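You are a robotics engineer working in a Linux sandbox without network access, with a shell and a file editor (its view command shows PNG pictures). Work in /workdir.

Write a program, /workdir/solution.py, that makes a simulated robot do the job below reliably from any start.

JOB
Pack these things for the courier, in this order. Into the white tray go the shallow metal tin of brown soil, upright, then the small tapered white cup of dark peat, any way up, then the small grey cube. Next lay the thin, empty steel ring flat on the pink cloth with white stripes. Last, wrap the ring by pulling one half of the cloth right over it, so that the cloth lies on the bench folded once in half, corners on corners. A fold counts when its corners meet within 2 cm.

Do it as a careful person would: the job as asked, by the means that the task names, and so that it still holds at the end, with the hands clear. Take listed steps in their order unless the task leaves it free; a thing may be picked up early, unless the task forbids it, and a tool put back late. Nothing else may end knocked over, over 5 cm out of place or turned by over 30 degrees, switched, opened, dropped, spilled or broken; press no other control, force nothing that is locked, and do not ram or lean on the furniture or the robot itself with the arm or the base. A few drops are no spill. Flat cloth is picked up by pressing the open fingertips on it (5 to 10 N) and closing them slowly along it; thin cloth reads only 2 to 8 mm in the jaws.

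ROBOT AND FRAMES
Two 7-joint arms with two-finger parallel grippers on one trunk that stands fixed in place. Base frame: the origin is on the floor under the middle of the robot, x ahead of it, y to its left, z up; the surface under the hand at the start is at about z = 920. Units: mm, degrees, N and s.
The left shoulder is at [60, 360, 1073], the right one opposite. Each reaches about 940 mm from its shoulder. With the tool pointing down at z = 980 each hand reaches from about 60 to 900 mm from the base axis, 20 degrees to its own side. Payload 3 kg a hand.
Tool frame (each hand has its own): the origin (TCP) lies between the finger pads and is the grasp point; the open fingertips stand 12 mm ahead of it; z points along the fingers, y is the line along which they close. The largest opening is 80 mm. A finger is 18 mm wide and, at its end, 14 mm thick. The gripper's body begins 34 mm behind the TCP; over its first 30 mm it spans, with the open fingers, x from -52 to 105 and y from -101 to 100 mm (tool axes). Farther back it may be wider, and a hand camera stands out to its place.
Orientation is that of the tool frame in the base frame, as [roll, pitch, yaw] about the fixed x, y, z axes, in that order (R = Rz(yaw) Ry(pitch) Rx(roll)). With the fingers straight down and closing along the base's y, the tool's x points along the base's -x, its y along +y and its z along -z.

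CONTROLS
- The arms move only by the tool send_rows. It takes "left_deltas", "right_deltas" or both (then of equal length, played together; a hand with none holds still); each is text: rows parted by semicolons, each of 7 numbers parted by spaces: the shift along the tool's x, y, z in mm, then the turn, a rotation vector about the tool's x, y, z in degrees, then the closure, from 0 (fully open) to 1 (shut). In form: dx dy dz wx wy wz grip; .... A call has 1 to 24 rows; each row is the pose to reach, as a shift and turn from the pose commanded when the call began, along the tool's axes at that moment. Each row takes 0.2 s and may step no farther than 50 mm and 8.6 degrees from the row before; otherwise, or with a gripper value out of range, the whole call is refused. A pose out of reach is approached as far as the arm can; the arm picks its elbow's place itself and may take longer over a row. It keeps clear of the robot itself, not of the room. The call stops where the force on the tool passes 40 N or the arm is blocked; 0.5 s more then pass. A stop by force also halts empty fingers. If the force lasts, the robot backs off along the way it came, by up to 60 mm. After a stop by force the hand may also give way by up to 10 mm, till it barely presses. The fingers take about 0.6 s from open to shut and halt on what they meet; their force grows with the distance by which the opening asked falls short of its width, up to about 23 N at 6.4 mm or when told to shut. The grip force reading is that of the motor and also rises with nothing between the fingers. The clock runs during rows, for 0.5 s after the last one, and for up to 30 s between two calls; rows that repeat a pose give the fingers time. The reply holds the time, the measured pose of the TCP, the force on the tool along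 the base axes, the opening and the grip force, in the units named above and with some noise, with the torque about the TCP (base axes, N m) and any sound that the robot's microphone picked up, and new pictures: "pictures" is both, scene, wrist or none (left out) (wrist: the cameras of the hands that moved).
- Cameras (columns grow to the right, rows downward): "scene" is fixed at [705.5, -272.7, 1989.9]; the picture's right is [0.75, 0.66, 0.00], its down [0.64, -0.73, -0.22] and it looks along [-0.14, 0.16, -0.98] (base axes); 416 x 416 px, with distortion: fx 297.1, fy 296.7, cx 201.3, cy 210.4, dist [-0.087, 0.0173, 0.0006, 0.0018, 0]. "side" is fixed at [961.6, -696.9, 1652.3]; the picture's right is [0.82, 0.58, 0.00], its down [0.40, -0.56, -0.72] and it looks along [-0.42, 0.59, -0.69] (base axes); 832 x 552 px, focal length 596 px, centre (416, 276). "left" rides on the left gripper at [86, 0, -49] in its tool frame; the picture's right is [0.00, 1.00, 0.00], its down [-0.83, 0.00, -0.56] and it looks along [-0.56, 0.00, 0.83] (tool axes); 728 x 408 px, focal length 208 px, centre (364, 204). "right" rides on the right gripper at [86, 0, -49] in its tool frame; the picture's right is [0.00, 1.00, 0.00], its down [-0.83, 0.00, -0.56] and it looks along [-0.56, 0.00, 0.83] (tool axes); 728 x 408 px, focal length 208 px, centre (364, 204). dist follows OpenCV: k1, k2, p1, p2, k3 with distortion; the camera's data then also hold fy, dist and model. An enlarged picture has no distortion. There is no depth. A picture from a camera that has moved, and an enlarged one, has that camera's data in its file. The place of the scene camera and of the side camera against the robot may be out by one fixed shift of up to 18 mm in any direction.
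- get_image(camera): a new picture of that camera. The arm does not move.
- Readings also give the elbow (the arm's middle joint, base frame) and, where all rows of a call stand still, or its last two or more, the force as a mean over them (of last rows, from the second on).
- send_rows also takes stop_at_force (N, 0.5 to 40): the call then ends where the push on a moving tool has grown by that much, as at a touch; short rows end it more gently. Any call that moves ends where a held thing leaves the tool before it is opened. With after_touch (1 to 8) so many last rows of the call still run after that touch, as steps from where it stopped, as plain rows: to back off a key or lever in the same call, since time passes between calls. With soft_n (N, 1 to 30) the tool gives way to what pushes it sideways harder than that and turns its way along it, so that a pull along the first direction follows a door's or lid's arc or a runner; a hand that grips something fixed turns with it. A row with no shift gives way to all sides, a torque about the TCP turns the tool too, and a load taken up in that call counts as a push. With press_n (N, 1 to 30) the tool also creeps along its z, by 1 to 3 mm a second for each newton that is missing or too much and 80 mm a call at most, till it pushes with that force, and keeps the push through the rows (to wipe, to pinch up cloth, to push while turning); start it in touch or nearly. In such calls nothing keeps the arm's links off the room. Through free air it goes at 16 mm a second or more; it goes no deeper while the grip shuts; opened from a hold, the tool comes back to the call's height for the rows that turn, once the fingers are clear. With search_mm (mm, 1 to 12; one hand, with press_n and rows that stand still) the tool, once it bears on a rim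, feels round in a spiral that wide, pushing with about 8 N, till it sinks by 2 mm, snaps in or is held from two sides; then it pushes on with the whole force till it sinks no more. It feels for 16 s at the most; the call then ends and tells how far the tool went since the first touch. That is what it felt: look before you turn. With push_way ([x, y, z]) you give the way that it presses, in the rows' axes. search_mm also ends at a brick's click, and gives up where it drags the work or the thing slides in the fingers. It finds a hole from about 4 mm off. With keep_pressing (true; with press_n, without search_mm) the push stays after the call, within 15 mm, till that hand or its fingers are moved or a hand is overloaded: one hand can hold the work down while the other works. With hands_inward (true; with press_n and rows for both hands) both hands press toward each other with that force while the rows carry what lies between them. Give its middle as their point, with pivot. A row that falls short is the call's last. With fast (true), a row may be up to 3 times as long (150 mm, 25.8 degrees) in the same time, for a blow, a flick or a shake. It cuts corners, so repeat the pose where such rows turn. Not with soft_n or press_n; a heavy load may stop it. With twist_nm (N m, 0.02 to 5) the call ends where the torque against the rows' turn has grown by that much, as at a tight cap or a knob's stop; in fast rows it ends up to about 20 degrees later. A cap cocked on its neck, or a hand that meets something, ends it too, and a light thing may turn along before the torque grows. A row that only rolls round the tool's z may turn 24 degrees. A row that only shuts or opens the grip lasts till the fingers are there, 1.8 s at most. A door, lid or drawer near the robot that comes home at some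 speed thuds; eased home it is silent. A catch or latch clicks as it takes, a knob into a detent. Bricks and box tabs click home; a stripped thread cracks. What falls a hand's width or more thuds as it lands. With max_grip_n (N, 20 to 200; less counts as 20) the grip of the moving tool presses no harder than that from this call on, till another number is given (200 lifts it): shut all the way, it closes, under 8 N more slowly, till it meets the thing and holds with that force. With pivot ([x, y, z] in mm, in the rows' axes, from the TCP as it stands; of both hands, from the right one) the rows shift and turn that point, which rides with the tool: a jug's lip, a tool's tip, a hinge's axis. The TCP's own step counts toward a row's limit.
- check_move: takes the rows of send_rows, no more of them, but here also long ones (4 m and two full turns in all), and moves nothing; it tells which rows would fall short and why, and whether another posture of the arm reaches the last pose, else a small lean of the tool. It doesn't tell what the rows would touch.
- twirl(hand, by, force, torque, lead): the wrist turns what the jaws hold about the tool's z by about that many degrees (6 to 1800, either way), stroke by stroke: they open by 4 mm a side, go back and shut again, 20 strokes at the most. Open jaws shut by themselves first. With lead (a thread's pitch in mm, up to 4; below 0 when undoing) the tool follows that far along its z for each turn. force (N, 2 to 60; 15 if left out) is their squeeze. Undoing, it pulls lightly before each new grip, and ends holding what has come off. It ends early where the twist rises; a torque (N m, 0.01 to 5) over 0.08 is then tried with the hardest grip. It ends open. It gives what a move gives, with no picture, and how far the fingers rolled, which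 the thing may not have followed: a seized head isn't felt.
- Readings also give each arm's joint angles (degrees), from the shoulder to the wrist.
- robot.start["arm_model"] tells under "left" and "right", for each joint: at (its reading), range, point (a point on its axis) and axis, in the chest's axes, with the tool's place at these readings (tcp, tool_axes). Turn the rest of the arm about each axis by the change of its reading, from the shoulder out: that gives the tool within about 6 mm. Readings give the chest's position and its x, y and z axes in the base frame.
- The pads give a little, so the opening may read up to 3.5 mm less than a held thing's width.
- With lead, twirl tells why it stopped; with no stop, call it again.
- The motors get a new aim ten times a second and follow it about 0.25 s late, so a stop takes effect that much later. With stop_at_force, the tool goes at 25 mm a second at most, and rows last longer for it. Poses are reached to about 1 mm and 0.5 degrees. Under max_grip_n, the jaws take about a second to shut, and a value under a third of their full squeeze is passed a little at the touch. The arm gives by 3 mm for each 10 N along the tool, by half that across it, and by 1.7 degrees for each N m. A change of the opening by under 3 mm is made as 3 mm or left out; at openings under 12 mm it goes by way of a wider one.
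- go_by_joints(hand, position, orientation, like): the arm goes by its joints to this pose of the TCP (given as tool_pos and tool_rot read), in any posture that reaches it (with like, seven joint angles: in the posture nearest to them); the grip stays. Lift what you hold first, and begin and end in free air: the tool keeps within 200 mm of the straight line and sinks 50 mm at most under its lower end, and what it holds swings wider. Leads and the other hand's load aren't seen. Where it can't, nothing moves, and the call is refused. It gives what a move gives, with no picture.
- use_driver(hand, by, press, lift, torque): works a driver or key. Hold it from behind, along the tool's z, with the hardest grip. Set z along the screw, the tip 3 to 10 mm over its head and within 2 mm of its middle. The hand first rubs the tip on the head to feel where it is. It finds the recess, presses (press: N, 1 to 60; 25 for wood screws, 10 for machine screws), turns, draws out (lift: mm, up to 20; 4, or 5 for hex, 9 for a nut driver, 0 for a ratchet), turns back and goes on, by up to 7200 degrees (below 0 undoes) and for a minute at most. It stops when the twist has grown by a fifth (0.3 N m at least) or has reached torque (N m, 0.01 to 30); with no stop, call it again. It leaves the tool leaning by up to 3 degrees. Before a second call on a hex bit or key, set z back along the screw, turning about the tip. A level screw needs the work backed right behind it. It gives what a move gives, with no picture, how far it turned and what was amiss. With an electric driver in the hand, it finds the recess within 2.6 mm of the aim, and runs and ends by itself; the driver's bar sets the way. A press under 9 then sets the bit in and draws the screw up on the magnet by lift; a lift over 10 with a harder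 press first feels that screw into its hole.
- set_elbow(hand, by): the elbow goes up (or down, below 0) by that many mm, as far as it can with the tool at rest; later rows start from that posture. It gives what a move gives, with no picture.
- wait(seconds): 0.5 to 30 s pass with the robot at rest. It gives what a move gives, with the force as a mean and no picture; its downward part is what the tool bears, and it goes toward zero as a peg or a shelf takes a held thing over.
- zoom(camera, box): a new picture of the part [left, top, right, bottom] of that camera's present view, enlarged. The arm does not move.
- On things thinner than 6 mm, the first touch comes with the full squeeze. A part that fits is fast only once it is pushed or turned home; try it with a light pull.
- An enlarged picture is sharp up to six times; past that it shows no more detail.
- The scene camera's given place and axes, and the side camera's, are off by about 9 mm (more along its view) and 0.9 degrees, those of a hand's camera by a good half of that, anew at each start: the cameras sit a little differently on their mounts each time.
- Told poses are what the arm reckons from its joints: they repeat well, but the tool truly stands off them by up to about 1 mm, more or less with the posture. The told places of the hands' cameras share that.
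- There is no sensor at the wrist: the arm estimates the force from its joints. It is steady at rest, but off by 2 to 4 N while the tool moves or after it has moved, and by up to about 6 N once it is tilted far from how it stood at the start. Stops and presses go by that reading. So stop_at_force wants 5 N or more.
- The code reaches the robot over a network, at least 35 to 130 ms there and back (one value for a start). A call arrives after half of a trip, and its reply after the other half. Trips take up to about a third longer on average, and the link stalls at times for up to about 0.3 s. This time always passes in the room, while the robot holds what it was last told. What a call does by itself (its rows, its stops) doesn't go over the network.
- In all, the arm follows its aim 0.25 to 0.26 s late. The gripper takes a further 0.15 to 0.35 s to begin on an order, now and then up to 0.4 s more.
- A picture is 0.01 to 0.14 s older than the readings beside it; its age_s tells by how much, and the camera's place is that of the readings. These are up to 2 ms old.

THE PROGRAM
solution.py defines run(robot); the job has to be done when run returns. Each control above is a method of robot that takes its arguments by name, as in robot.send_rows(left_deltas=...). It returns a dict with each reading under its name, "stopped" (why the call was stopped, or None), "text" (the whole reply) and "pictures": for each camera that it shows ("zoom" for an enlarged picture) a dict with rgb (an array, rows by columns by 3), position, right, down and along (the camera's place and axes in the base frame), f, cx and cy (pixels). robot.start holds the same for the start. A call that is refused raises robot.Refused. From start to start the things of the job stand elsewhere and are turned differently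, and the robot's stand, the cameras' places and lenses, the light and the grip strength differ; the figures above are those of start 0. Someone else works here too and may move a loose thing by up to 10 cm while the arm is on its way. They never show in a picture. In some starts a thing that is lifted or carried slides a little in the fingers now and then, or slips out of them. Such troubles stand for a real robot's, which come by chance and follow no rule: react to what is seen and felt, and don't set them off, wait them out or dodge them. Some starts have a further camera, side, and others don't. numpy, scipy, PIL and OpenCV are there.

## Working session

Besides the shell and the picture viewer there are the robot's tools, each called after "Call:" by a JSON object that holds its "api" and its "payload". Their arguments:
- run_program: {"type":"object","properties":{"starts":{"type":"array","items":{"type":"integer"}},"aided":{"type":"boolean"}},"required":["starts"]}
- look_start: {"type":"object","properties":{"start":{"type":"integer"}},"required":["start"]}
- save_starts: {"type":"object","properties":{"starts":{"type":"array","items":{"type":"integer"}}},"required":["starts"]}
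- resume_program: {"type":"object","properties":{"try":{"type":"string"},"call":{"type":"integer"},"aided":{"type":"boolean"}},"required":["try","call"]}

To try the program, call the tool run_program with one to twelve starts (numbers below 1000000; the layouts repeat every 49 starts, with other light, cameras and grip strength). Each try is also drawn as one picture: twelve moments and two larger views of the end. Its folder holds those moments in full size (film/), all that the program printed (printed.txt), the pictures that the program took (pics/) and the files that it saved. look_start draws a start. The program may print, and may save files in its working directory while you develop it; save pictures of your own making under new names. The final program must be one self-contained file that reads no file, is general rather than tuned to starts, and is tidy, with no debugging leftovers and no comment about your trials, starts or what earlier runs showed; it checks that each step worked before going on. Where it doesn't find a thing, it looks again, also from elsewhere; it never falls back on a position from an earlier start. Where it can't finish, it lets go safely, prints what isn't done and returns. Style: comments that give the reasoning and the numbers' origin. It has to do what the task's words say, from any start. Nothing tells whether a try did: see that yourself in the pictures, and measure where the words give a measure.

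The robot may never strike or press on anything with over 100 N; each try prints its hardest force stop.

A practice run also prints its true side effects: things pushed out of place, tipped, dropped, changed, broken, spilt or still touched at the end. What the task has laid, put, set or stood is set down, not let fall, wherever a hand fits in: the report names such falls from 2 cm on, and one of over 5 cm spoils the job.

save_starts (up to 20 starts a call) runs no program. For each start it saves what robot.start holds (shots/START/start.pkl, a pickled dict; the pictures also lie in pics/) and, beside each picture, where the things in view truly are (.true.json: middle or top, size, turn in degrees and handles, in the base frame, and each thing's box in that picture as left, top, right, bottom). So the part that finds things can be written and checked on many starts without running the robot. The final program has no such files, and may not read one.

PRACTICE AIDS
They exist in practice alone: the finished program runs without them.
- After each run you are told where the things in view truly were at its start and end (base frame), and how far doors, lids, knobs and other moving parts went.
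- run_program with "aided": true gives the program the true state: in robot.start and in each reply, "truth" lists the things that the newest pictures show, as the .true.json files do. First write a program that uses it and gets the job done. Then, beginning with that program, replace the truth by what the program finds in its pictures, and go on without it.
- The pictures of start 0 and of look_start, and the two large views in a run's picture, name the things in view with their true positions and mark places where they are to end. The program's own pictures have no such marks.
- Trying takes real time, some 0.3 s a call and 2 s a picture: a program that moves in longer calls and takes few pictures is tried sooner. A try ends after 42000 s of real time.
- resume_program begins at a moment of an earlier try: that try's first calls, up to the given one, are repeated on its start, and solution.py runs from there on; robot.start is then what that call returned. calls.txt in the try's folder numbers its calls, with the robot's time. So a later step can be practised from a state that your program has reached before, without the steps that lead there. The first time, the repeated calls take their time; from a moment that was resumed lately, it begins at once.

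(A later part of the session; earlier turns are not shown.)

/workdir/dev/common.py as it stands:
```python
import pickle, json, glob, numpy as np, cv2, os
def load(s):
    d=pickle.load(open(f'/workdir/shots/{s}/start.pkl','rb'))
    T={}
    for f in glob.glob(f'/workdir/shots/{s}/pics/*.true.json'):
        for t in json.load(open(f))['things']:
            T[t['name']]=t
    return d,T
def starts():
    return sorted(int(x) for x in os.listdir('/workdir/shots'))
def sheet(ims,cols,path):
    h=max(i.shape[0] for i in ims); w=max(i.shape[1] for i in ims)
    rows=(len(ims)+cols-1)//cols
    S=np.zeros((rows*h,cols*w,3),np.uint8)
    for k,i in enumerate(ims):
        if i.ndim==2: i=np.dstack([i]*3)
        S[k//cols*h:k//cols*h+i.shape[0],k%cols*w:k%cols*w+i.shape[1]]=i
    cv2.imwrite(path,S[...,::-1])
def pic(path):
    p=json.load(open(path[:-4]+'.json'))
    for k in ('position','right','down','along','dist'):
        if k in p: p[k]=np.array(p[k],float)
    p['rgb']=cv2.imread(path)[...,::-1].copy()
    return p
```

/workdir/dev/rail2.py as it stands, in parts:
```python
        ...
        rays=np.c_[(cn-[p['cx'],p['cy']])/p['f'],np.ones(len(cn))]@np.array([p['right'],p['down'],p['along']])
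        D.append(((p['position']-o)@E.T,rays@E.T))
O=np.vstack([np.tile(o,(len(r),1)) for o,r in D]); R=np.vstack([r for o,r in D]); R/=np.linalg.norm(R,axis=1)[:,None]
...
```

Call:
{"api": "run_program", "payload": {"starts": [0,5,6,16,28,32,34,39], "aided": true}}

```text
start 0: the program ran to its end; ended at 5 s after 4 calls; force stops 0; side effects: none; picture: runs/006_start0/film.png
truly, at the start (base frame, mm): wet soil tin middle [763.0, 356.0, 934.0], turned -86.0 degrees; sample tray middle [783.0, 69.0, 935.0], turned 133.0 degrees; peat crucible middle [462.0, 81.0, 940.0], turned 16.0 degrees; test mortar cube middle [701.0, 192.0, 945.0], turned 165.0 degrees; specimen ring middle [659.0, -436.0, 930.0], turned -85.0 degrees; dish cloth middle [523.0, -129.0, 921.0], its own corners [[525.0, 93.0, 921.0], [310.0, -119.0, 921.0], [519.0, -340.0, 921.0], [734.0, -127.0, 921.0]], 100% lying open; island right side top [636.0, -141.0, 920.0], turned -135.0 degrees
truly, at the end (base frame, mm): wet soil tin middle [763.0, 356.0, 934.0], turned -86.0 degrees; sample tray middle [783.0, 69.0, 935.0], turned 133.0 degrees; peat crucible middle [462.0, 81.0, 940.0], turned 16.0 degrees; test mortar cube middle [701.0, 192.0, 945.0], turned 165.0 degrees; specimen ring middle [659.0, -436.0, 930.0], turned -85.0 degrees; dish cloth middle [523.0, -129.0, 921.0], its own corners [[525.0, 93.0, 921.0], [310.0, -119.0, 921.0], [519.0, -340.0, 921.0], [734.0, -127.0, 921.0]], 100% lying open; island right side top [636.0, -141.0, 920.0], turned -135.0 degrees

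start 5: the program ran to its end; ended at 5 s after 4 calls; force stops 0; side effects: none; picture: runs/006_start5/film.png
truly, at the start (base frame, mm): wet soil tin middle [435.0, 191.0, 934.0], turned 81.0 degrees; sample tray middle [605.0, 225.0, 935.0], turned -177.0 degrees; peat crucible middle [359.0, 47.0, 940.0], turned 7.0 degrees; test mortar cube middle [424.0, 267.0, 945.0], turned -11.0 degrees; specimen ring middle [767.0, 125.0, 930.0], turned -51.0 degrees; dish cloth middle [561.0, -121.0, 921.0], its own corners [[405.0, 37.0, 921.0], [403.0, -265.0, 921.0], [707.0, -274.0, 921.0], [709.0, 29.0, 921.0]], 100% lying open; island right side top [650.0, -50.0, 920.0], turned -90.0 degrees; rubber bung middle [783.0, 240.0, 934.0], turned -90.0 degrees
truly, at the end (base frame, mm): wet soil tin middle [435.0, 191.0, 934.0], turned 81.0 degrees; sample tray middle [605.0, 225.0, 935.0], turned -177.0 degrees; peat crucible middle [359.0, 47.0, 940.0], turned 7.0 degrees; test mortar cube middle [424.0, 267.0, 945.0], turned -11.0 degrees; specimen ring middle [767.0, 125.0, 930.0], turned -51.0 degrees; dish cloth middle [561.0, -121.0, 921.0], its own corners [[405.0, 37.0, 921.0], [403.0, -265.0, 921.0], [707.0, -274.0, 921.0], [709.0, 29.0, 921.0]], 100% lying open; island right side top [650.0, -50.0, 920.0], turned -90.0 degrees; rubber bung middle [783.0, 240.0, 934.0], turned -90.0 degrees; red clay sample bag middle [920.0, 180.0, 929.0]

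start 6: the program ran to its end; ended at 5 s after 4 calls; force stops 0; side effects: none; picture: runs/006_start6/film.png
truly, at the start (base frame, mm): wet soil tin middle [341.0, 278.0, 934.0], turned 123.0 degrees; sample tray middle [575.0, 180.0, 935.0], turned -90.0 degrees; peat crucible middle [321.0, 138.0, 940.0], turned 116.0 degrees; test mortar cube middle [431.0, 116.0, 945.0], turned -66.0 degrees; specimen ring middle [814.0, -5.0, 930.0], turned 180.0 degrees; dish cloth middle [511.0, -121.0, 921.0], its own corners [[355.0, 38.0, 921.0], [353.0, -265.0, 921.0], [657.0, -273.0, 921.0], [659.0, 29.0, 921.0]], 100% lying open; island right side top [600.0, -50.0, 920.0], turned -90.0 degrees; rubber bung middle [735.0, 240.0, 934.0], turned -90.0 degrees; rubber stamp middle [930.0, -120.0, 959.0], turned 0.0 degrees
truly, at the end (base frame, mm): wet soil tin middle [341.0, 278.0, 934.0], turned 123.0 degrees; sample tray middle [575.0, 180.0, 935.0], turned -90.0 degrees; peat crucible middle [321.0, 138.0, 940.0], turned 116.0 degrees; test mortar cube middle [431.0, 116.0, 945.0], turned -66.0 degrees; specimen ring middle [814.0, -5.0, 930.0], turned 180.0 degrees; dish cloth middle [511.0, -121.0, 921.0], its own corners [[355.0, 38.0, 921.0], [353.0, -265.0, 921.0], [657.0, -273.0, 921.0], [659.0, 29.0, 921.0]], 100% lying open; island right side top [600.0, -50.0, 920.0], turned -90.0 degrees; rubber bung middle [735.0, 240.0, 934.0], turned -90.0 degrees; red clay sample bag middle [870.0, 180.0, 929.0]

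start 16: the program ran to its end; ended at 5 s after 4 calls; force stops 0; side effects: none; picture: runs/006_start16/film.png
truly, at the start (base frame, mm): wet soil tin middle [704.0, 205.0, 934.0], turned 40.0 degrees; sample tray middle [715.0, 12.0, 935.0], turned -47.0 degrees; peat crucible middle [579.0, 120.0, 940.0], turned 12.0 degrees; test mortar cube middle [705.0, 374.0, 945.0], turned -64.0 degrees; specimen ring middle [677.0, -226.0, 930.0], turned -21.0 degrees; dish cloth middle [452.0, -129.0, 921.0], its own corners [[455.0, 94.0, 921.0], [239.0, -119.0, 921.0], [448.0, -339.0, 921.0], [664.0, -127.0, 921.0]], 100% lying open; island right side top [566.0, -141.0, 920.0], turned -135.0 degrees; rubber stamp middle [750.0, -424.0, 959.0], turned -45.0 degrees
truly, at the end (base frame, mm): wet soil tin middle [704.0, 205.0, 934.0], turned 40.0 degrees; sample tray middle [715.0, 12.0, 935.0], turned -47.0 degrees; peat crucible middle [579.0, 120.0, 940.0], turned 12.0 degrees; test mortar cube middle [705.0, 374.0, 945.0], turned -64.0 degrees; specimen ring middle [677.0, -226.0, 930.0], turned -21.0 degrees; dish cloth middle [452.0, -129.0, 921.0], its own corners [[455.0, 94.0, 921.0], [239.0, -119.0, 921.0], [448.0, -339.0, 921.0], [664.0, -127.0, 921.0]], 100% lying open; island right side top [566.0, -141.0, 920.0], turned -135.0 degrees; rubber stamp middle [750.0, -424.0, 959.0], turned -45.0 degrees

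start 28: the program ran to its end; ended at 5 s after 4 calls; force stops 0; side effects: none; picture: runs/006_start28/film.png
truly, at the start (base frame, mm): wet soil tin middle [474.0, 198.0, 934.0], turned 127.0 degrees; sample tray middle [643.0, 145.0, 935.0], turned 87.0 degrees; peat crucible middle [380.0, 78.0, 940.0], turned 167.0 degrees; test mortar cube middle [374.0, 509.0, 945.0], turned 95.0 degrees; specimen ring middle [855.0, -251.0, 930.0], turned 174.0 degrees; dish cloth middle [561.0, -121.0, 921.0], its own corners [[405.0, 37.0, 921.0], [403.0, -265.0, 921.0], [707.0, -274.0, 921.0], [709.0, 29.0, 921.0]], 100% lying open; island right side top [650.0, -50.0, 920.0], turned -90.0 degrees; rubber bung middle [790.0, 240.0, 934.0], turned -90.0 degrees
truly, at the end (base frame, mm): wet soil tin middle [474.0, 198.0, 934.0], turned 127.0 degrees; sample tray middle [643.0, 145.0, 935.0], turned 87.0 degrees; peat crucible middle [380.0, 78.0, 940.0], turned 167.0 degrees; test mortar cube middle [374.0, 509.0, 945.0], turned 95.0 degrees; specimen ring middle [855.0, -251.0, 930.0], turned 174.0 degrees; dish cloth middle [561.0, -121.0, 921.0], its own corners [[405.0, 37.0, 921.0], [403.0, -265.0, 921.0], [707.0, -274.0, 921.0], [709.0, 29.0, 921.0]], 100% lying open; island right side top [650.0, -50.0, 920.0], turned -90.0 degrees; rubber bung middle [790.0, 240.0, 934.0], turned -90.0 degrees; red clay sample bag middle [920.0, 180.0, 929.0]

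start 32: the program ran to its end; ended at 5 s after 4 calls; force stops 0; side effects: none; picture: runs/006_start32/film.png
truly, at the start (base frame, mm): wet soil tin middle [382.0, 339.0, 934.0], turned -52.0 degrees; sample tray middle [612.0, 204.0, 935.0], turned -100.0 degrees; peat crucible middle [399.0, 163.0, 940.0], turned 62.0 degrees; test mortar cube middle [414.0, 248.0, 945.0], turned 31.0 degrees; specimen ring middle [854.0, -156.0, 930.0], turned 78.0 degrees; dish cloth middle [561.0, -121.0, 921.0], its own corners [[405.0, 38.0, 921.0], [403.0, -265.0, 921.0], [707.0, -273.0, 921.0], [709.0, 29.0, 921.0]], 100% lying open; island right side top [650.0, -50.0, 920.0], turned -90.0 degrees; rubber bung middle [766.0, 240.0, 934.0], turned -90.0 degrees
truly, at the end (base frame, mm): wet soil tin middle [382.0, 339.0, 934.0], turned -52.0 degrees; sample tray middle [612.0, 204.0, 935.0], turned -100.0 degrees; peat crucible middle [399.0, 163.0, 940.0], turned 62.0 degrees; test mortar cube middle [414.0, 248.0, 945.0], turned 31.0 degrees; specimen ring middle [854.0, -156.0, 930.0], turned 78.0 degrees; dish cloth middle [561.0, -121.0, 921.0], its own corners [[405.0, 38.0, 921.0], [403.0, -265.0, 921.0], [707.0, -273.0, 921.0], [709.0, 29.0, 921.0]], 100% lying open; island right side top [650.0, -50.0, 920.0], turned -90.0 degrees; rubber bung middle [766.0, 240.0, 934.0], turned -90.0 degrees; red clay sample bag middle [920.0, 180.0, 929.0]

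start 34: the program ran to its end; ended at 5 s after 4 calls; force stops 0; side effects: none; picture: runs/006_start34/film.png
truly, at the start (base frame, mm): wet soil tin middle [330.0, 265.0, 934.0], turned -75.0 degrees; sample tray middle [535.0, 146.0, 935.0], turned -83.0 degrees; peat crucible middle [322.0, 100.0, 940.0], turned -177.0 degrees; test mortar cube middle [341.0, 503.0, 945.0], turned 84.0 degrees; specimen ring middle [732.0, 19.0, 930.0], turned 86.0 degrees; dish cloth middle [511.0, -121.0, 921.0], its own corners [[355.0, 37.0, 921.0], [353.0, -265.0, 921.0], [657.0, -274.0, 921.0], [659.0, 29.0, 921.0]], 100% lying open; island right side top [600.0, -50.0, 920.0], turned -90.0 degrees; rubber bung middle [713.0, 240.0, 934.0], turned -90.0 degrees; rubber stamp middle [930.0, -120.0, 959.0], turned 0.0 degrees
truly, at the end (base frame, mm): wet soil tin middle [330.0, 265.0, 934.0], turned -75.0 degrees; sample tray middle [535.0, 146.0, 935.0], turned -83.0 degrees; peat crucible middle [322.0, 100.0, 940.0], turned -177.0 degrees; test mortar cube middle [341.0, 503.0, 945.0], turned 84.0 degrees; specimen ring middle [732.0, 19.0, 930.0], turned 86.0 degrees; dish cloth middle [511.0, -121.0, 921.0], its own corners [[355.0, 37.0, 921.0], [353.0, -265.0, 921.0], [657.0, -274.0, 921.0], [659.0, 29.0, 921.0]], 100% lying open; island right side top [600.0, -50.0, 920.0], turned -90.0 degrees; rubber bung middle [713.0, 240.0, 934.0], turned -90.0 degrees; red clay sample bag middle [870.0, 180.0, 929.0]

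start 39: the program ran to its end; ended at 5 s after 4 calls; force stops 0; side effects: none; picture: runs/006_start39/film.png
truly, at the start (base frame, mm): wet soil tin middle [469.0, 110.0, 934.0], turned -46.0 degrees; sample tray middle [656.0, 144.0, 935.0], turned 2.0 degrees; peat crucible middle [416.0, -156.0, 940.0], turned 75.0 degrees; test mortar cube middle [492.0, 202.0, 945.0], turned 3.0 degrees; specimen ring middle [826.0, -34.0, 930.0], turned 66.0 degrees; dish cloth middle [611.0, -171.0, 921.0], its own corners [[455.0, -13.0, 921.0], [453.0, -315.0, 921.0], [757.0, -324.0, 921.0], [759.0, -21.0, 921.0]], 100% lying open; island right side top [700.0, -100.0, 920.0], turned -90.0 degrees; rubber bung middle [817.0, 190.0, 934.0], turned -90.0 degrees
truly, at the end (base frame, mm): wet soil tin middle [469.0, 110.0, 934.0], turned -46.0 degrees; sample tray middle [656.0, 144.0, 935.0], turned 2.0 degrees; peat crucible middle [416.0, -156.0, 940.0], turned 75.0 degrees; test mortar cube middle [492.0, 202.0, 945.0], turned 3.0 degrees; specimen ring middle [826.0, -34.0, 930.0], turned 66.0 degrees; dish cloth middle [611.0, -171.0, 921.0], its own corners [[455.0, -13.0, 921.0], [453.0, -315.0, 921.0], [757.0, -324.0, 921.0], [759.0, -21.0, 921.0]], 100% lying open; island right side top [700.0, -100.0, 920.0], turned -90.0 degrees; rubber bung middle [817.0, 190.0, 934.0], turned -90.0 degrees
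```

```bash
cd /workdir; for d in runs/006*; do cp $d/survey.pkl data/survey_${d##*start}.pkl; done; cat runs/006_start0/log.txt; cd dev; python3 - <<'E'
from common import *
ims=[]
for s in (16,28):
    o=pickle.load(open(f'../data/survey_{s}.pkl','rb'))
    ims+=[o[1]['pictures']['left']['rgb'],o[1]['pictures']['right']['rgb'],o[3]['pictures']['left']['rgb'],o[3]['pictures']['right']['rgb']]
sheet(ims,2,'../view/a.png')
E
```

```text
t=2.0 None [] ('left', [429.7, 330.1, 1239.6], [0.5, -0.2, 0.7], 79.9, 0.1) ('right', [599.9, -230.3, 1220.3], [0.9, 1.7, -1.3], 79.9, 0.0)
t=4.8 None [] ('left', [600.5, 189.9, 1219.7], [0.7, 1.0, 1.0], 79.9, 0.0) ('right', [469.9, -229.7, 1239.9], [2.4, 1.9, -0.7], 79.9, 0.1)
```

View /workdir/view/a.png

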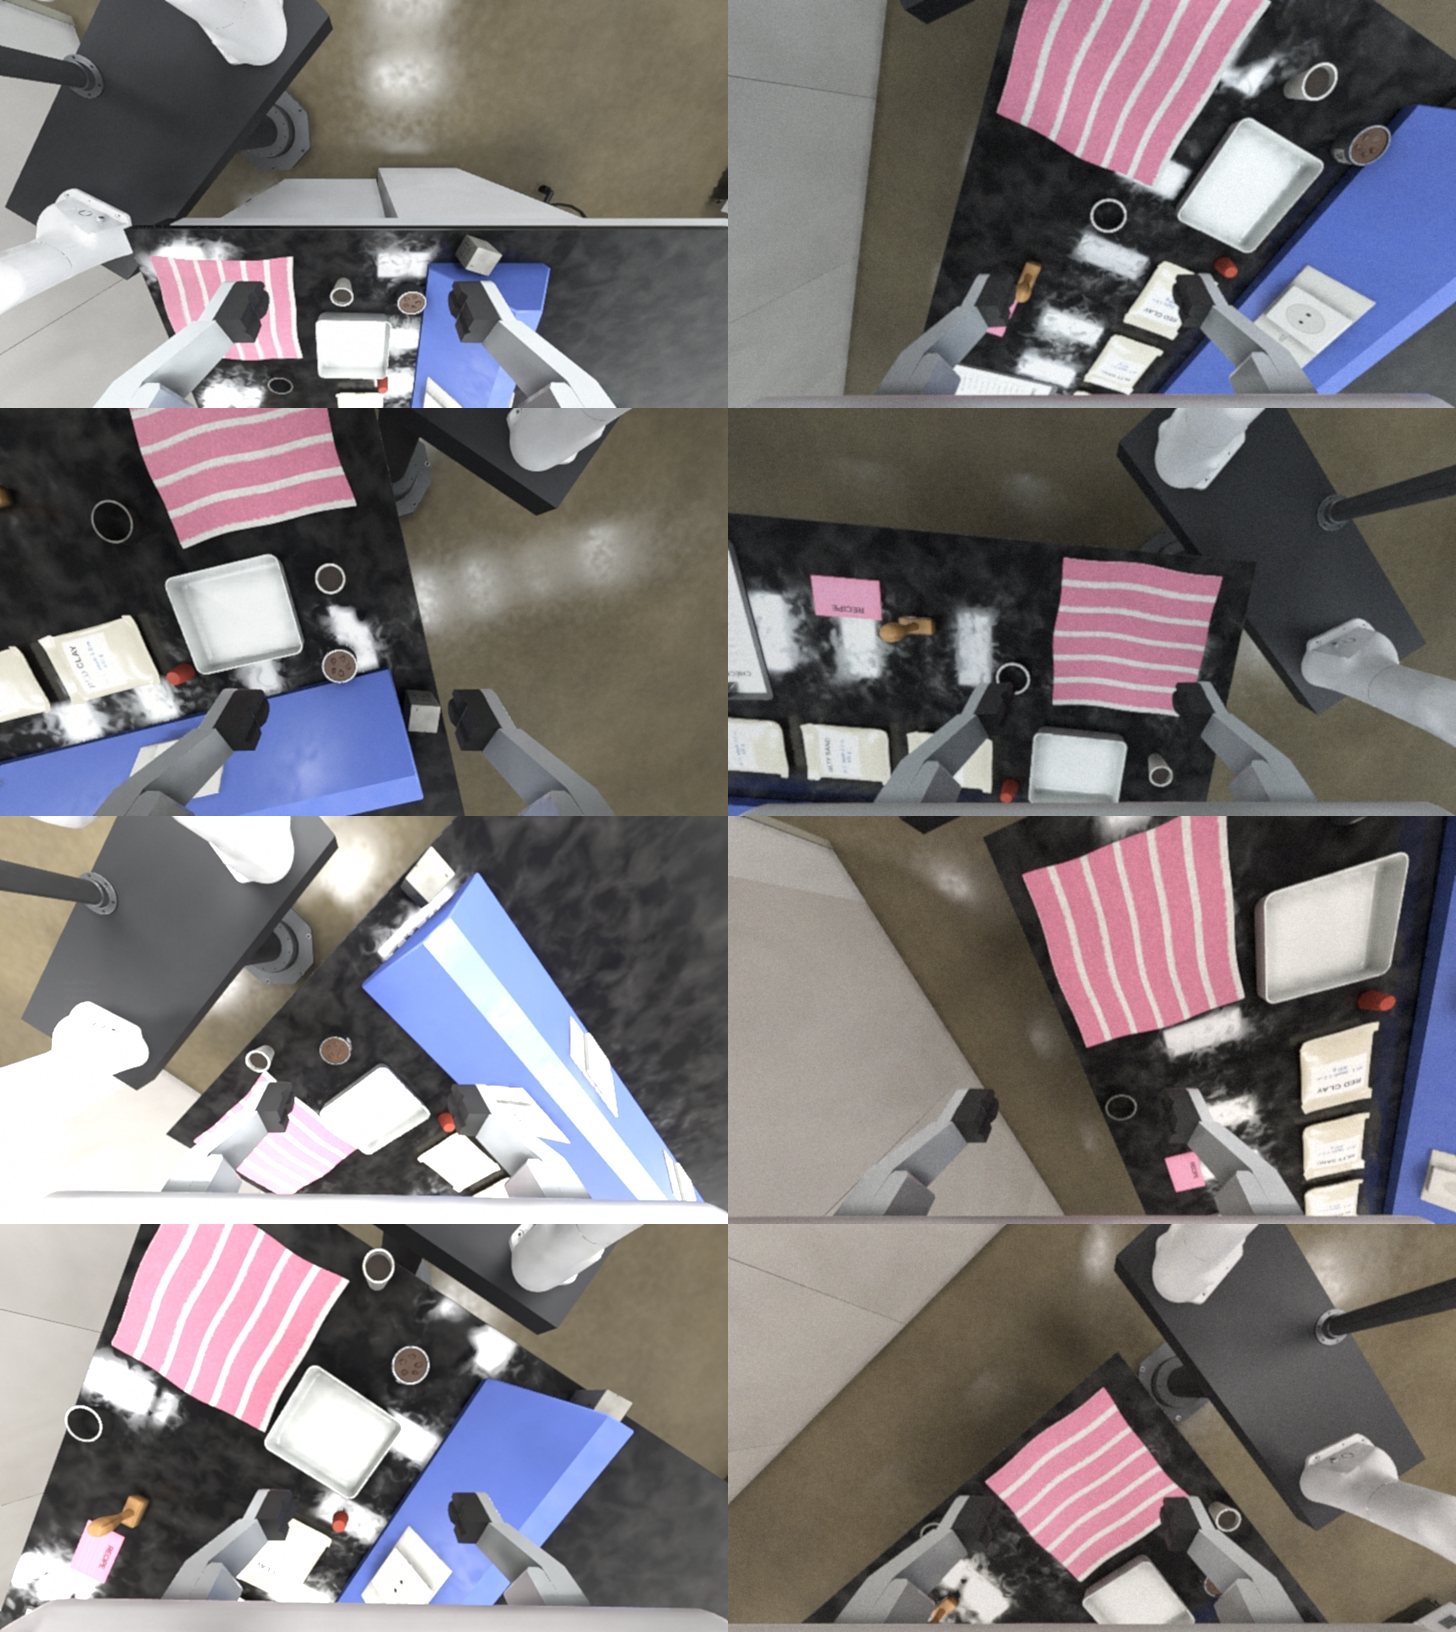

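```bash
cd /workdir
cat > dev/p1.py <<'E'
import numpy as np, cv2
from scipy.spatial import cKDTree
from scipy.spatial.transform import Rotation
BENCH=920.
def turn(v): return Rotation.from_rotvec(v,degrees=True).as_matrix()
# fingers (open), as tangents of the view angles
def finger_mask(shape,f,cx,cy,opening=80):
    m=np.ones(shape,np.uint8)
    for s in(-1,1):
        pts=np.array([(70,252),(135,252),(290,375),(290,420),(150,420),(70,345)],float)
        pts=np.c_[s*pts[:,0],pts[:,1]-204]/208.4*f+[cx,cy]
        cv2.fillPoly(m,[pts.round().astype(np.int32)],0)
    m[max(0,int((368-204)/208.4*f+cy)):]=0
    return m
class View:
    def __init__(s,cam,pic,mounts):
        s.cam=cam; s.rgb=pic['rgb']; s.f,s.cx,s.cy=pic['f'],pic['cx'],pic['cy']
        s.p0=np.array(pic['position'],float); s.A0=np.array([pic['right'],pic['down'],pic['along']],float).T
        s.mounts=mounts
        s.ok=finger_mask(s.rgb.shape[:2],s.f,s.cx,s.cy) if cam!='scene' else np.ones(s.rgb.shape[:2],np.uint8)
        s.ok[:2]=s.ok[-2:]=0; s.ok[:,:2]=s.ok[:,-2:]=0
    def frame(s,m=None):
        m=s.mounts[s.cam] if m is None else m
        return s.p0+s.A0@m[:3], s.A0@turn(m[3:])
    def project(s,P):
        p,A=s.frame(); X=(P-p)@A
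        z=np.maximum(X[...,2:],1e-3)
        return X[...,:2]/z*s.f+[s.cx,s.cy]
    def plan(s,z,lo,size,res):
        p,A=s.frame(); K=np.array([[s.f,0,s.cx],[0,s.f,s.cy],[0,0,1]])
        H=K@A.T@np.array([[res,0,lo[0]-p[0]],[0,res,lo[1]-p[1]],[0,0,z-p[2]]])
        fl=cv2.WARP_INVERSE_MAP
        im=cv2.warpPerspective(s.rgb,H,size,flags=fl|cv2.INTER_CUBIC,borderMode=cv2.BORDER_REPLICATE)
        ok=cv2.warpPerspective(s.ok,H,size,flags=fl|cv2.INTER_NEAREST)>0
        ok&=(H[2,0]*np.arange(size[0])[None]+H[2,1]*np.arange(size[1])[:,None]+H[2,2])>0
        return im,ok
def pink(im):
    r,g,b=im.astype(np.float32).transpose(2,0,1)
    return (r-g>0.08*r+8)&(b-g>0.15*(r-g))&(r>80)&(r>0.85*b)
def cloth_edges(v,lo,size):
    im,ok=v.plan(BENCH+2,lo,size,1.)
    m=cv2.morphologyEx((pink(im)&ok).astype(np.uint8),cv2.MORPH_OPEN,np.ones((7,7),np.uint8))
    near=(cv2.dilate(m,np.ones((15,15),np.uint8))>0)&(cv2.erode(ok.astype(np.uint8),np.ones((9,9),np.uint8))>0)
    g=cv2.GaussianBlur(im[...,1].astype(np.float32),(0,0),1.6)
    gx,gy=cv2.Sobel(g,-1,1,0),cv2.Sobel(g,-1,0,1)
    e=cv2.Canny((gx*8).astype(np.int16),(gy*8).astype(np.int16),150,300,L2gradient=True)
    y,x=np.nonzero((e>0)&near)
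    n=np.c_[gx[y,x],gy[y,x]]; n/=np.linalg.norm(n,axis=1)[:,None]
    P=np.c_[x+lo[0],y+lo[1],np.full(len(x),BENCH+2)]
    p,A=v.frame()
    return (P-p)@A,n
def calibrate(views,mounts,centre,verbose=False):
    cams=list(mounts); lo=np.array(centre[:2])-250
    E=[(v,*cloth_edges(v,lo,(500,500))) for v in views]
    E=[e for e in E if len(e[1])>200]
    N=6*len(cams)+len(E)
    sig=np.r_[np.concatenate([[20,20,20,1,1,1] if c=='scene' else [4,4,4,.5,.5,.5] for c in cams]),np.ones(len(E))]
    x=np.r_[np.concatenate([mounts[c] for c in cams]),np.zeros(len(E))]
    def hit(v,rays,m):
        p,A=v.frame(m); d=rays@A.T
        return p[:2]+d[:,:2]*((BENCH+2-p[2])/d[:,2:])
    for gate in(30,20,12,8,5,3,3,3):
        P=[];J=[]
        for k,(v,rays,n) in enumerate(E):
            i=6*cams.index(v.cam); m=x[i:i+6]; p=hit(v,rays,m)
            j=np.zeros((len(p),2,N))
            for a in range(6): j[:,:,i+a]=(hit(v,rays,m+np.eye(6)[a]*.01)-p)/.01
            j[:,:,6*len(cams)+k]=n
            P.append(p+n*x[6*len(cams)+k]); J.append(j)
        trees=[cKDTree(np.c_[p,e[2]*2*gate]) for p,e in zip(P,E)]
        Hm=np.diag(1/sig**2); b=-x/sig**2; R=[]
        for a in range(len(E)):
            for c in range(len(E)):
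                if a==c: continue
                ia=np.arange(0,len(P[a]),6)
                d,ic=trees[c].query(trees[a].data[ia],distance_upper_bound=gate)
                ia,ic=ia[np.isfinite(d)],ic[np.isfinite(d)]
                n=(E[a][2][ia]+E[c][2][ic])/2
                r=((P[a][ia]-P[c][ic])*n).sum(1); j=np.einsum('ij,ijk->ik',n,J[a][ia]-J[c][ic])
                w=1/(1+(r/(gate/3))**2)/10
                Hm+=j.T@(j*w[:,None]); b-=j.T@(r*w); R.append(r)
        x+=np.linalg.solve(Hm,b)
    for i,c in enumerate(cams): mounts[c]=x[6*i:6*i+6]
    if verbose:
        sd=np.sqrt(np.diag(np.linalg.inv(Hm)))
        print('rms',np.concatenate(R).std().round(2),len(np.concatenate(R)),[len(e[1]) for e in E],'bloom',x[6*len(cams):].round(1))
        for i,c in enumerate(cams): print('  ',c,mounts[c].round(2),sd[6*i:6*i+6].round(2))
def survey(s):
    import pickle
    o=pickle.load(open(f'/workdir/data/survey_{s}.pkl','rb'))
    mounts={c:np.zeros(6) for c in('left','right','scene')}
    V=[View(c,o[k]['pictures'][c],mounts) for k in(0,1,3) for c in('left','right')]+[View('scene',o[k]['pictures']['zoom'],mounts) for k in(2,4)]
    return V,mounts
if __name__=='__main__':
    from common import *
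    import time
    ims=[]
    for s in (0,5,6,16,28,32,34,39):
        V,mounts=survey(s); T=load(s)[1]
        t=time.time(); calibrate(V,mounts,T['dish cloth']['centre'],True); print(s,time.time()-t)
        row=[]
        for nm,z in(('wet soil tin',948),('peat crucible',960),('test mortar cube',970),('specimen ring',940)):
            c=np.array(T[nm]['centre'][:2]); acc=0;w=0
            for v in V[:6]:
                im,ok=v.plan(z,c-50,(200,200),.5); acc=acc+im*ok[...,None].astype(float); w=w+ok[...,None]
            im=(acc/np.maximum(w,1)).astype(np.uint8).copy()
            if 'cube' in nm: cv2.polylines(im,[cv2.boxPoints(((100,100),(100,100),T[nm]['yaw'])).round().astype(np.int32)],True,(0,255,0))
            else: cv2.ellipse(im,(100,100),(int(T[nm]['size'][0]),)*2,0,0,360,(0,255,0))
            ims.append(im)
    sheet(ims,8,'../view/a.png')
E
cd dev; python3 p1.py
```

```text
rms 0.57 22197 [4273, 4836, 1341, 4928, 4556, 5300, 2321, 4509] bloom [-0.   0.1  0.4  0.  -0.   0.2 -0.4 -0.3]
   left [ 3.41  1.66 -7.2  -0.56 -0.16  0.17] [0.38 0.37 0.22 0.03 0.04 0.02]
   right [ 2.69  1.99  4.08 -0.24  0.49  0.1 ] [0.33 0.23 0.21 0.03 0.04 0.03]
   scene [ 1.729e+01  2.135e+01 -1.357e+01  9.800e-01  2.000e-02 -1.670e+00] [10.34  6.43  1.11  0.33  0.53  0.12]
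0 0.37935590744018555
rms 0.46 7158 [2127, 399, 559, 3837, 4410, 4457] bloom [-0.4 -0.4 -0.1  0.3  0.3  0.2]
   left [-0.57 -1.84 -0.51  0.46  0.14 -0.34] [2.3  2.7  2.64 0.33 0.29 0.18]
   right [-2.23  5.27 -2.81  0.21 -0.13 -0.33] [1.   0.56 1.14 0.06 0.09 0.06]
   scene [  3.04 -14.14   1.01   0.04  -0.34   0.14] [5.77 6.01 3.26 0.31 0.29 0.11]
5 0.16618037223815918
rms 0.48 23442 [3433, 2508, 981, 3855, 3379, 4030, 4973, 4964] bloom [ 0.  -0.1  0.2 -0.  -0.1  0.1 -0.1 -0.1]
   left [-2.61  1.08  1.09  0.15  0.59  0.17] [0.26 0.25 0.18 0.02 0.02 0.02]
   right [-4.56 -3.81 -6.8   0.23  0.07  0.37] [0.37 0.21 0.2  0.03 0.04 0.03]
   scene [ 5.79 15.12 -0.08 -0.03 -0.43 -0.11] [2.18 2.85 0.89 0.15 0.12 0.05]
6 0.3320441246032715
rms 0.37 24587 [1659, 4795, 859, 4187, 3291, 5105, 6488, 6435] bloom [-0.1  0.1  0.1  0.  -0.   0.2 -0.1 -0.1]
   left [ 4.32  0.78  7.07 -0.    0.04 -0.07] [0.38 0.4  0.25 0.03 0.04 0.03]
   right [-2.   -1.46 -5.15  0.19  0.21  0.22] [0.37 0.25 0.24 0.03 0.05 0.02]
   scene [ -9.44 -12.81  16.65  -1.22   0.04  -0.18] [2.37 2.39 1.07 0.12 0.12 0.03]
16 0.39985179901123047
rms 0.8 18764 [3486, 3675, 279, 4212, 3749, 3629, 4565, 4495] bloom [ 1.5  0.4  0.3  0.3 -3.6  0.6  0.2  0.2]
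   left [19.34 13.5  19.13  0.96 -1.11 -0.17] [0.5  0.59 0.37 0.05 0.04 0.05]
   right [-0.52 -1.68 10.72 -0.11  0.35 -0.64] [0.43 0.27 0.27 0.03 0.05 0.03]
   scene [-1.21 10.77 31.53 -0.28 -0.06 -0.05] [2.86 4.37 1.57 0.2  0.15 0.08]
28 0.35721707344055176
rms 0.56 28635 [3961, 4180, 1071, 4208, 3956, 3645, 4789, 4747] bloom [ 0.8 -0.1  0.2 -0.2 -0.2  0.1 -0.3 -0.3]
   left [ 3.39 -6.51 -1.02 -0.18 -0.15 -0.66] [0.24 0.21 0.17 0.02 0.02 0.02]
   right [-5.27  1.26  9.81 -0.04  0.26  0.28] [0.3  0.2  0.13 0.03 0.04 0.02]
   scene [21.6  11.53  7.42 -0.48 -0.77 -0.25] [3.12 3.63 0.78 0.19 0.17 0.05]
32 0.39612746238708496
rms 0.57 20421 [3133, 3099, 648, 3560, 1958, 3889, 4357, 4132] bloom [ 0.1 -0.2  0.5 -0.1 -0.   0.1 -0.2 -0.2]
   left [ 5.5   0.18 -5.44  0.06  0.17  0.28] [0.38 0.31 0.24 0.03 0.03 0.02]
   right [-1.55  2.19 -5.5  -0.11 -0.24  0.  ] [0.41 0.26 0.26 0.03 0.05 0.03]
   scene [  4.84 -14.71 -10.64   0.49  -0.26  -0.1 ] [3.87 4.16 1.49 0.2  0.2  0.05]
34 0.3097500801086426
rms 0.54 26942 [3723, 4299, 922, 4419, 3891, 3778, 4174, 4332] bloom [-0.  -0.1  0.7 -0.2 -0.1  0.  -0.1 -0.1]
   left [-8.71  2.96  4.21 -0.21  0.1   0.09] [0.38 0.24 0.22 0.02 0.03 0.02]
   right [-0.17  5.43  3.35 -0.04  0.53 -0.44] [0.39 0.29 0.27 0.04 0.05 0.02]
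   scene [-12.31   6.94   0.13   0.17   0.36  -0.91] [3.36 4.22 0.84 0.22 0.17 0.05]
39 0.38439488410949707
```

View /workdir/view/a.png

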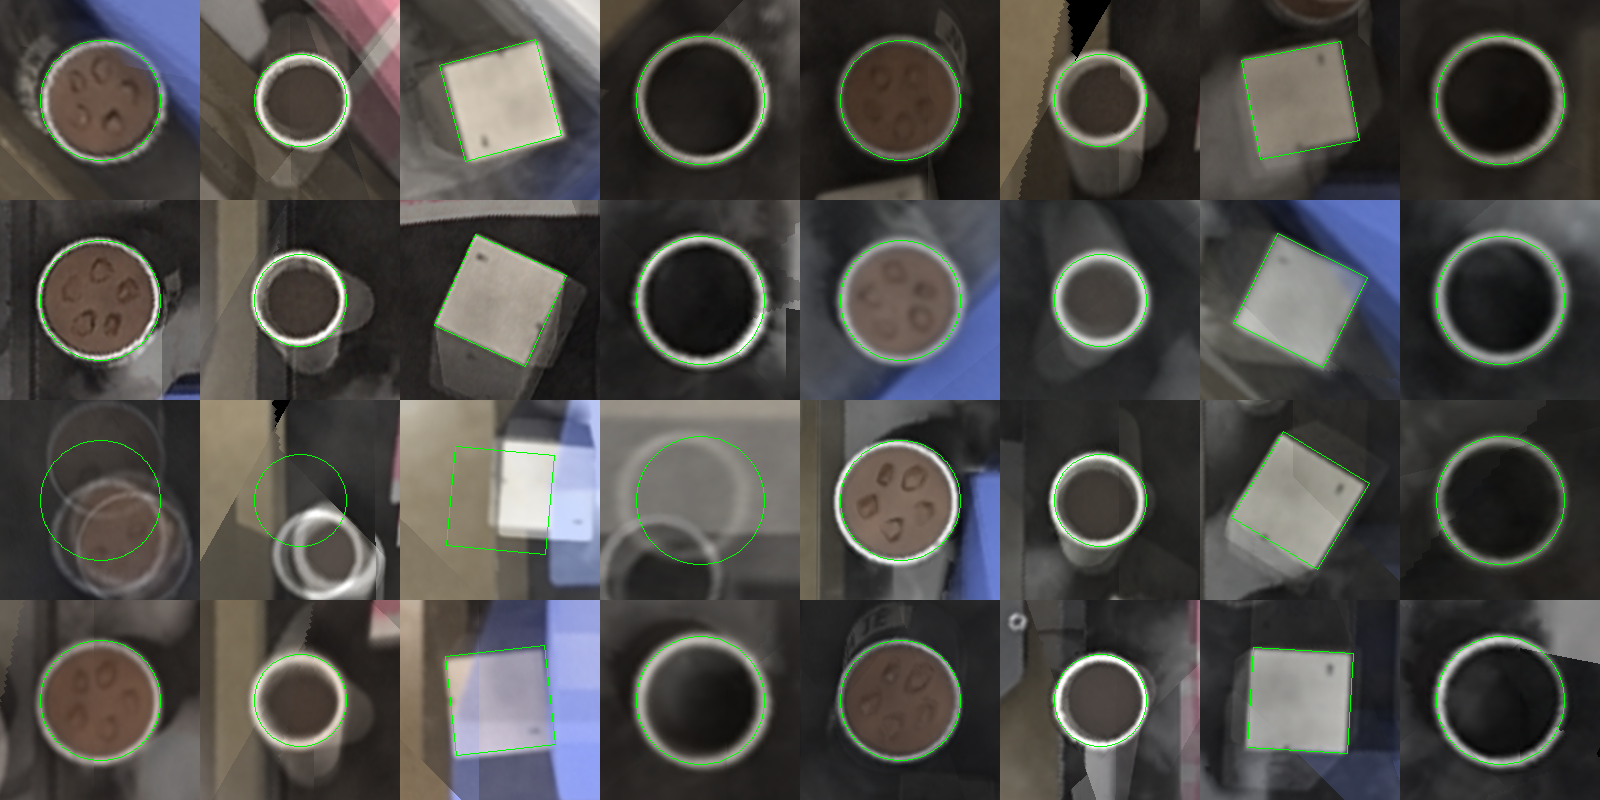

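```bash
cd /workdir/dev; cat > col.py <<'E'
from common import *
from p1 import *
out={k:[] for k in('pink','white','tin','cup','cube','tray','rail','bench','stamp','bung','floor')}
def wb(rgb):
    x=rgb.reshape(-1,3)[::7].astype(float); mx=x.max(1); mn=x.min(1)
    k=(mx<250)&(mx>20)&(mx-mn<0.25*mx)
    g=np.median(x[k]/x[k].mean(1,keepdims=True),0); return g
for s in starts():
    d,T=load(s); mounts={c:np.zeros(6) for c in('left','right','scene')}
    for c in('left','right','side'):
        v=View(c if c!='side' else 'scene',d['pictures'][c],mounts); g=wb(v.rgb)
        def patch(n,z,h,off=(0,0)):
            im,ok=v.plan(z,np.array(T[n].get('centre',T[n].get('top'))[:2])+off-h,(2*h,2*h),1.)
            return im[ok].astype(float) if ok.mean()>.7 else None
        p=patch('dish cloth',922,90)
        if p is not None:
            k=p[:,0]-p[:,1]; 
            if np.percentile(k,60)>15: out['pink'].append([*np.median(p[k>np.percentile(k,50)],0),*g,s]); out['white'].append([*np.median(p[k<np.percentile(k,8)],0),*g,s])
        for k,n,z,h in(('tin','wet soil tin',946,8),('cup','peat crucible',955,4),('cube','test mortar cube',970,8),('tray','sample tray',930,30),('bung','rubber bung',940,4)):
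            if n in T and c!='side':
                p=patch(n,z,h)
                if p is not None: out[k].append([*np.median(p,0),*g,s])
np.set_printoptions(linewidth=200,suppress=True,precision=2)
for k,a in out.items():
    if not a: continue
    a=np.array(a); print(k,len(a))
    for nm,x in(('raw',a[:,:3]),('wb',a[:,:3]/a[:,3:6])):
        r,g,b=x.T; q=[0,3,10,50,90,97,100]
        print('  ',nm,'r',np.percentile(r,q).round(),'(r-g)/r',np.percentile((r-g)/r,q),'(b-g)/r',np.percentile((b-g)/r,q))
E
python3 col.py
```

```text
pink 110
   raw r [178. 195. 201. 228. 252. 254. 255.] (r-g)/r [0.19 0.26 0.3  0.34 0.37 0.39 0.41] (b-g)/r [0.03 0.06 0.07 0.09 0.12 0.13 0.16]
   wb r [174. 189. 199. 223. 242. 246. 252.] (r-g)/r [0.19 0.26 0.29 0.33 0.35 0.36 0.37] (b-g)/r [0.09 0.1  0.1  0.11 0.13 0.14 0.14]
white 110
   raw r [175. 195. 207. 234. 255. 255. 255.] (r-g)/r [-0.11 -0.04 -0.02  0.01  0.05  0.06  0.09] (b-g)/r [-0.07 -0.06 -0.05 -0.02  0.    0.02  0.04]
   wb r [171. 192. 206. 230. 246. 251. 253.] (r-g)/r [-0.09 -0.05 -0.03 -0.01  0.01  0.02  0.04] (b-g)/r [-0.02 -0.02 -0.01  0.    0.02  0.02  0.06]
tin 40
   raw r [ 68.  70.  70.  97. 117. 133. 143.] (r-g)/r [0.14 0.14 0.15 0.2  0.26 0.27 0.27] (b-g)/r [-0.19 -0.18 -0.16 -0.12 -0.09 -0.08 -0.07]
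   wb r [ 67.  68.  70.  94. 113. 127. 142.] (r-g)/r [0.14 0.15 0.15 0.18 0.22 0.23 0.24] (b-g)/r [-0.16 -0.16 -0.14 -0.1  -0.08 -0.07 -0.07]
cup 41
   raw r [41. 51. 57. 70. 81. 90. 95.] (r-g)/r [0.01 0.05 0.07 0.12 0.14 0.17 0.19] (b-g)/r [-0.13 -0.13 -0.12 -0.08 -0.05 -0.03 -0.01]
   wb r [40. 50. 56. 66. 80. 86. 91.] (r-g)/r [0.05 0.06 0.07 0.09 0.1  0.11 0.11] (b-g)/r [-0.09 -0.08 -0.08 -0.06 -0.04 -0.03 -0.03]
cube 41
   raw r [117. 126. 136. 165. 205. 210. 213.] (r-g)/r [-0.04 -0.03 -0.01  0.03  0.06  0.08  0.08] (b-g)/r [-0.11 -0.11 -0.09 -0.06 -0.02 -0.02 -0.01]
   wb r [113. 118. 131. 161. 197. 201. 202.] (r-g)/r [-0.02 -0.01 -0.    0.    0.01  0.01  0.01] (b-g)/r [-0.06 -0.05 -0.04 -0.04 -0.02 -0.01  0.  ]
tray 76
   raw r [193. 202. 216. 241. 255. 255. 255.] (r-g)/r [-0.07 -0.05 -0.03  0.    0.01  0.03  0.05] (b-g)/r [-0.07 -0.06 -0.04 -0.    0.01  0.02  0.04]
   wb r [189. 195. 210. 237. 248. 252. 253.] (r-g)/r [-0.09 -0.06 -0.04 -0.03 -0.01  0.    0.01] (b-g)/r [-0.02 -0.02 -0.    0.02  0.05  0.07  0.09]
bung 65
   raw r [ 79.  88. 104. 164. 203. 217. 230.] (r-g)/r [0.38 0.45 0.5  0.53 0.6  0.6  0.62] (b-g)/r [-0.12 -0.11 -0.1  -0.08 -0.07 -0.05  0.02]
   wb r [ 77.  86. 101. 161. 196. 206. 223.] (r-g)/r [0.38 0.44 0.49 0.52 0.59 0.59 0.59] (b-g)/r [-0.1  -0.1  -0.09 -0.07 -0.06 -0.06  0.05]
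```

```bash
cd /workdir/dev; python3 - <<'E'
from common import *
from p1 import *
ims=[]
for s in (5,28):
    V,m=survey(s); c=np.array(load(s)[1]['dish cloth']['centre'][:2])
    for v in V[:7]:
        im,ok=v.plan(922,c-250,(500,500),1.); im=im.copy(); im[~ok]//=3
        ims.append(cv2.resize(im,(280,280),interpolation=cv2.INTER_AREA))
V,m=survey(5)
ims2=[cv2.resize(v.rgb,(280,157),interpolation=cv2.INTER_AREA) for v in V[:7]]
sheet(ims+ims2,7,'../view/a.png')
E
```

```text
(no output)
```

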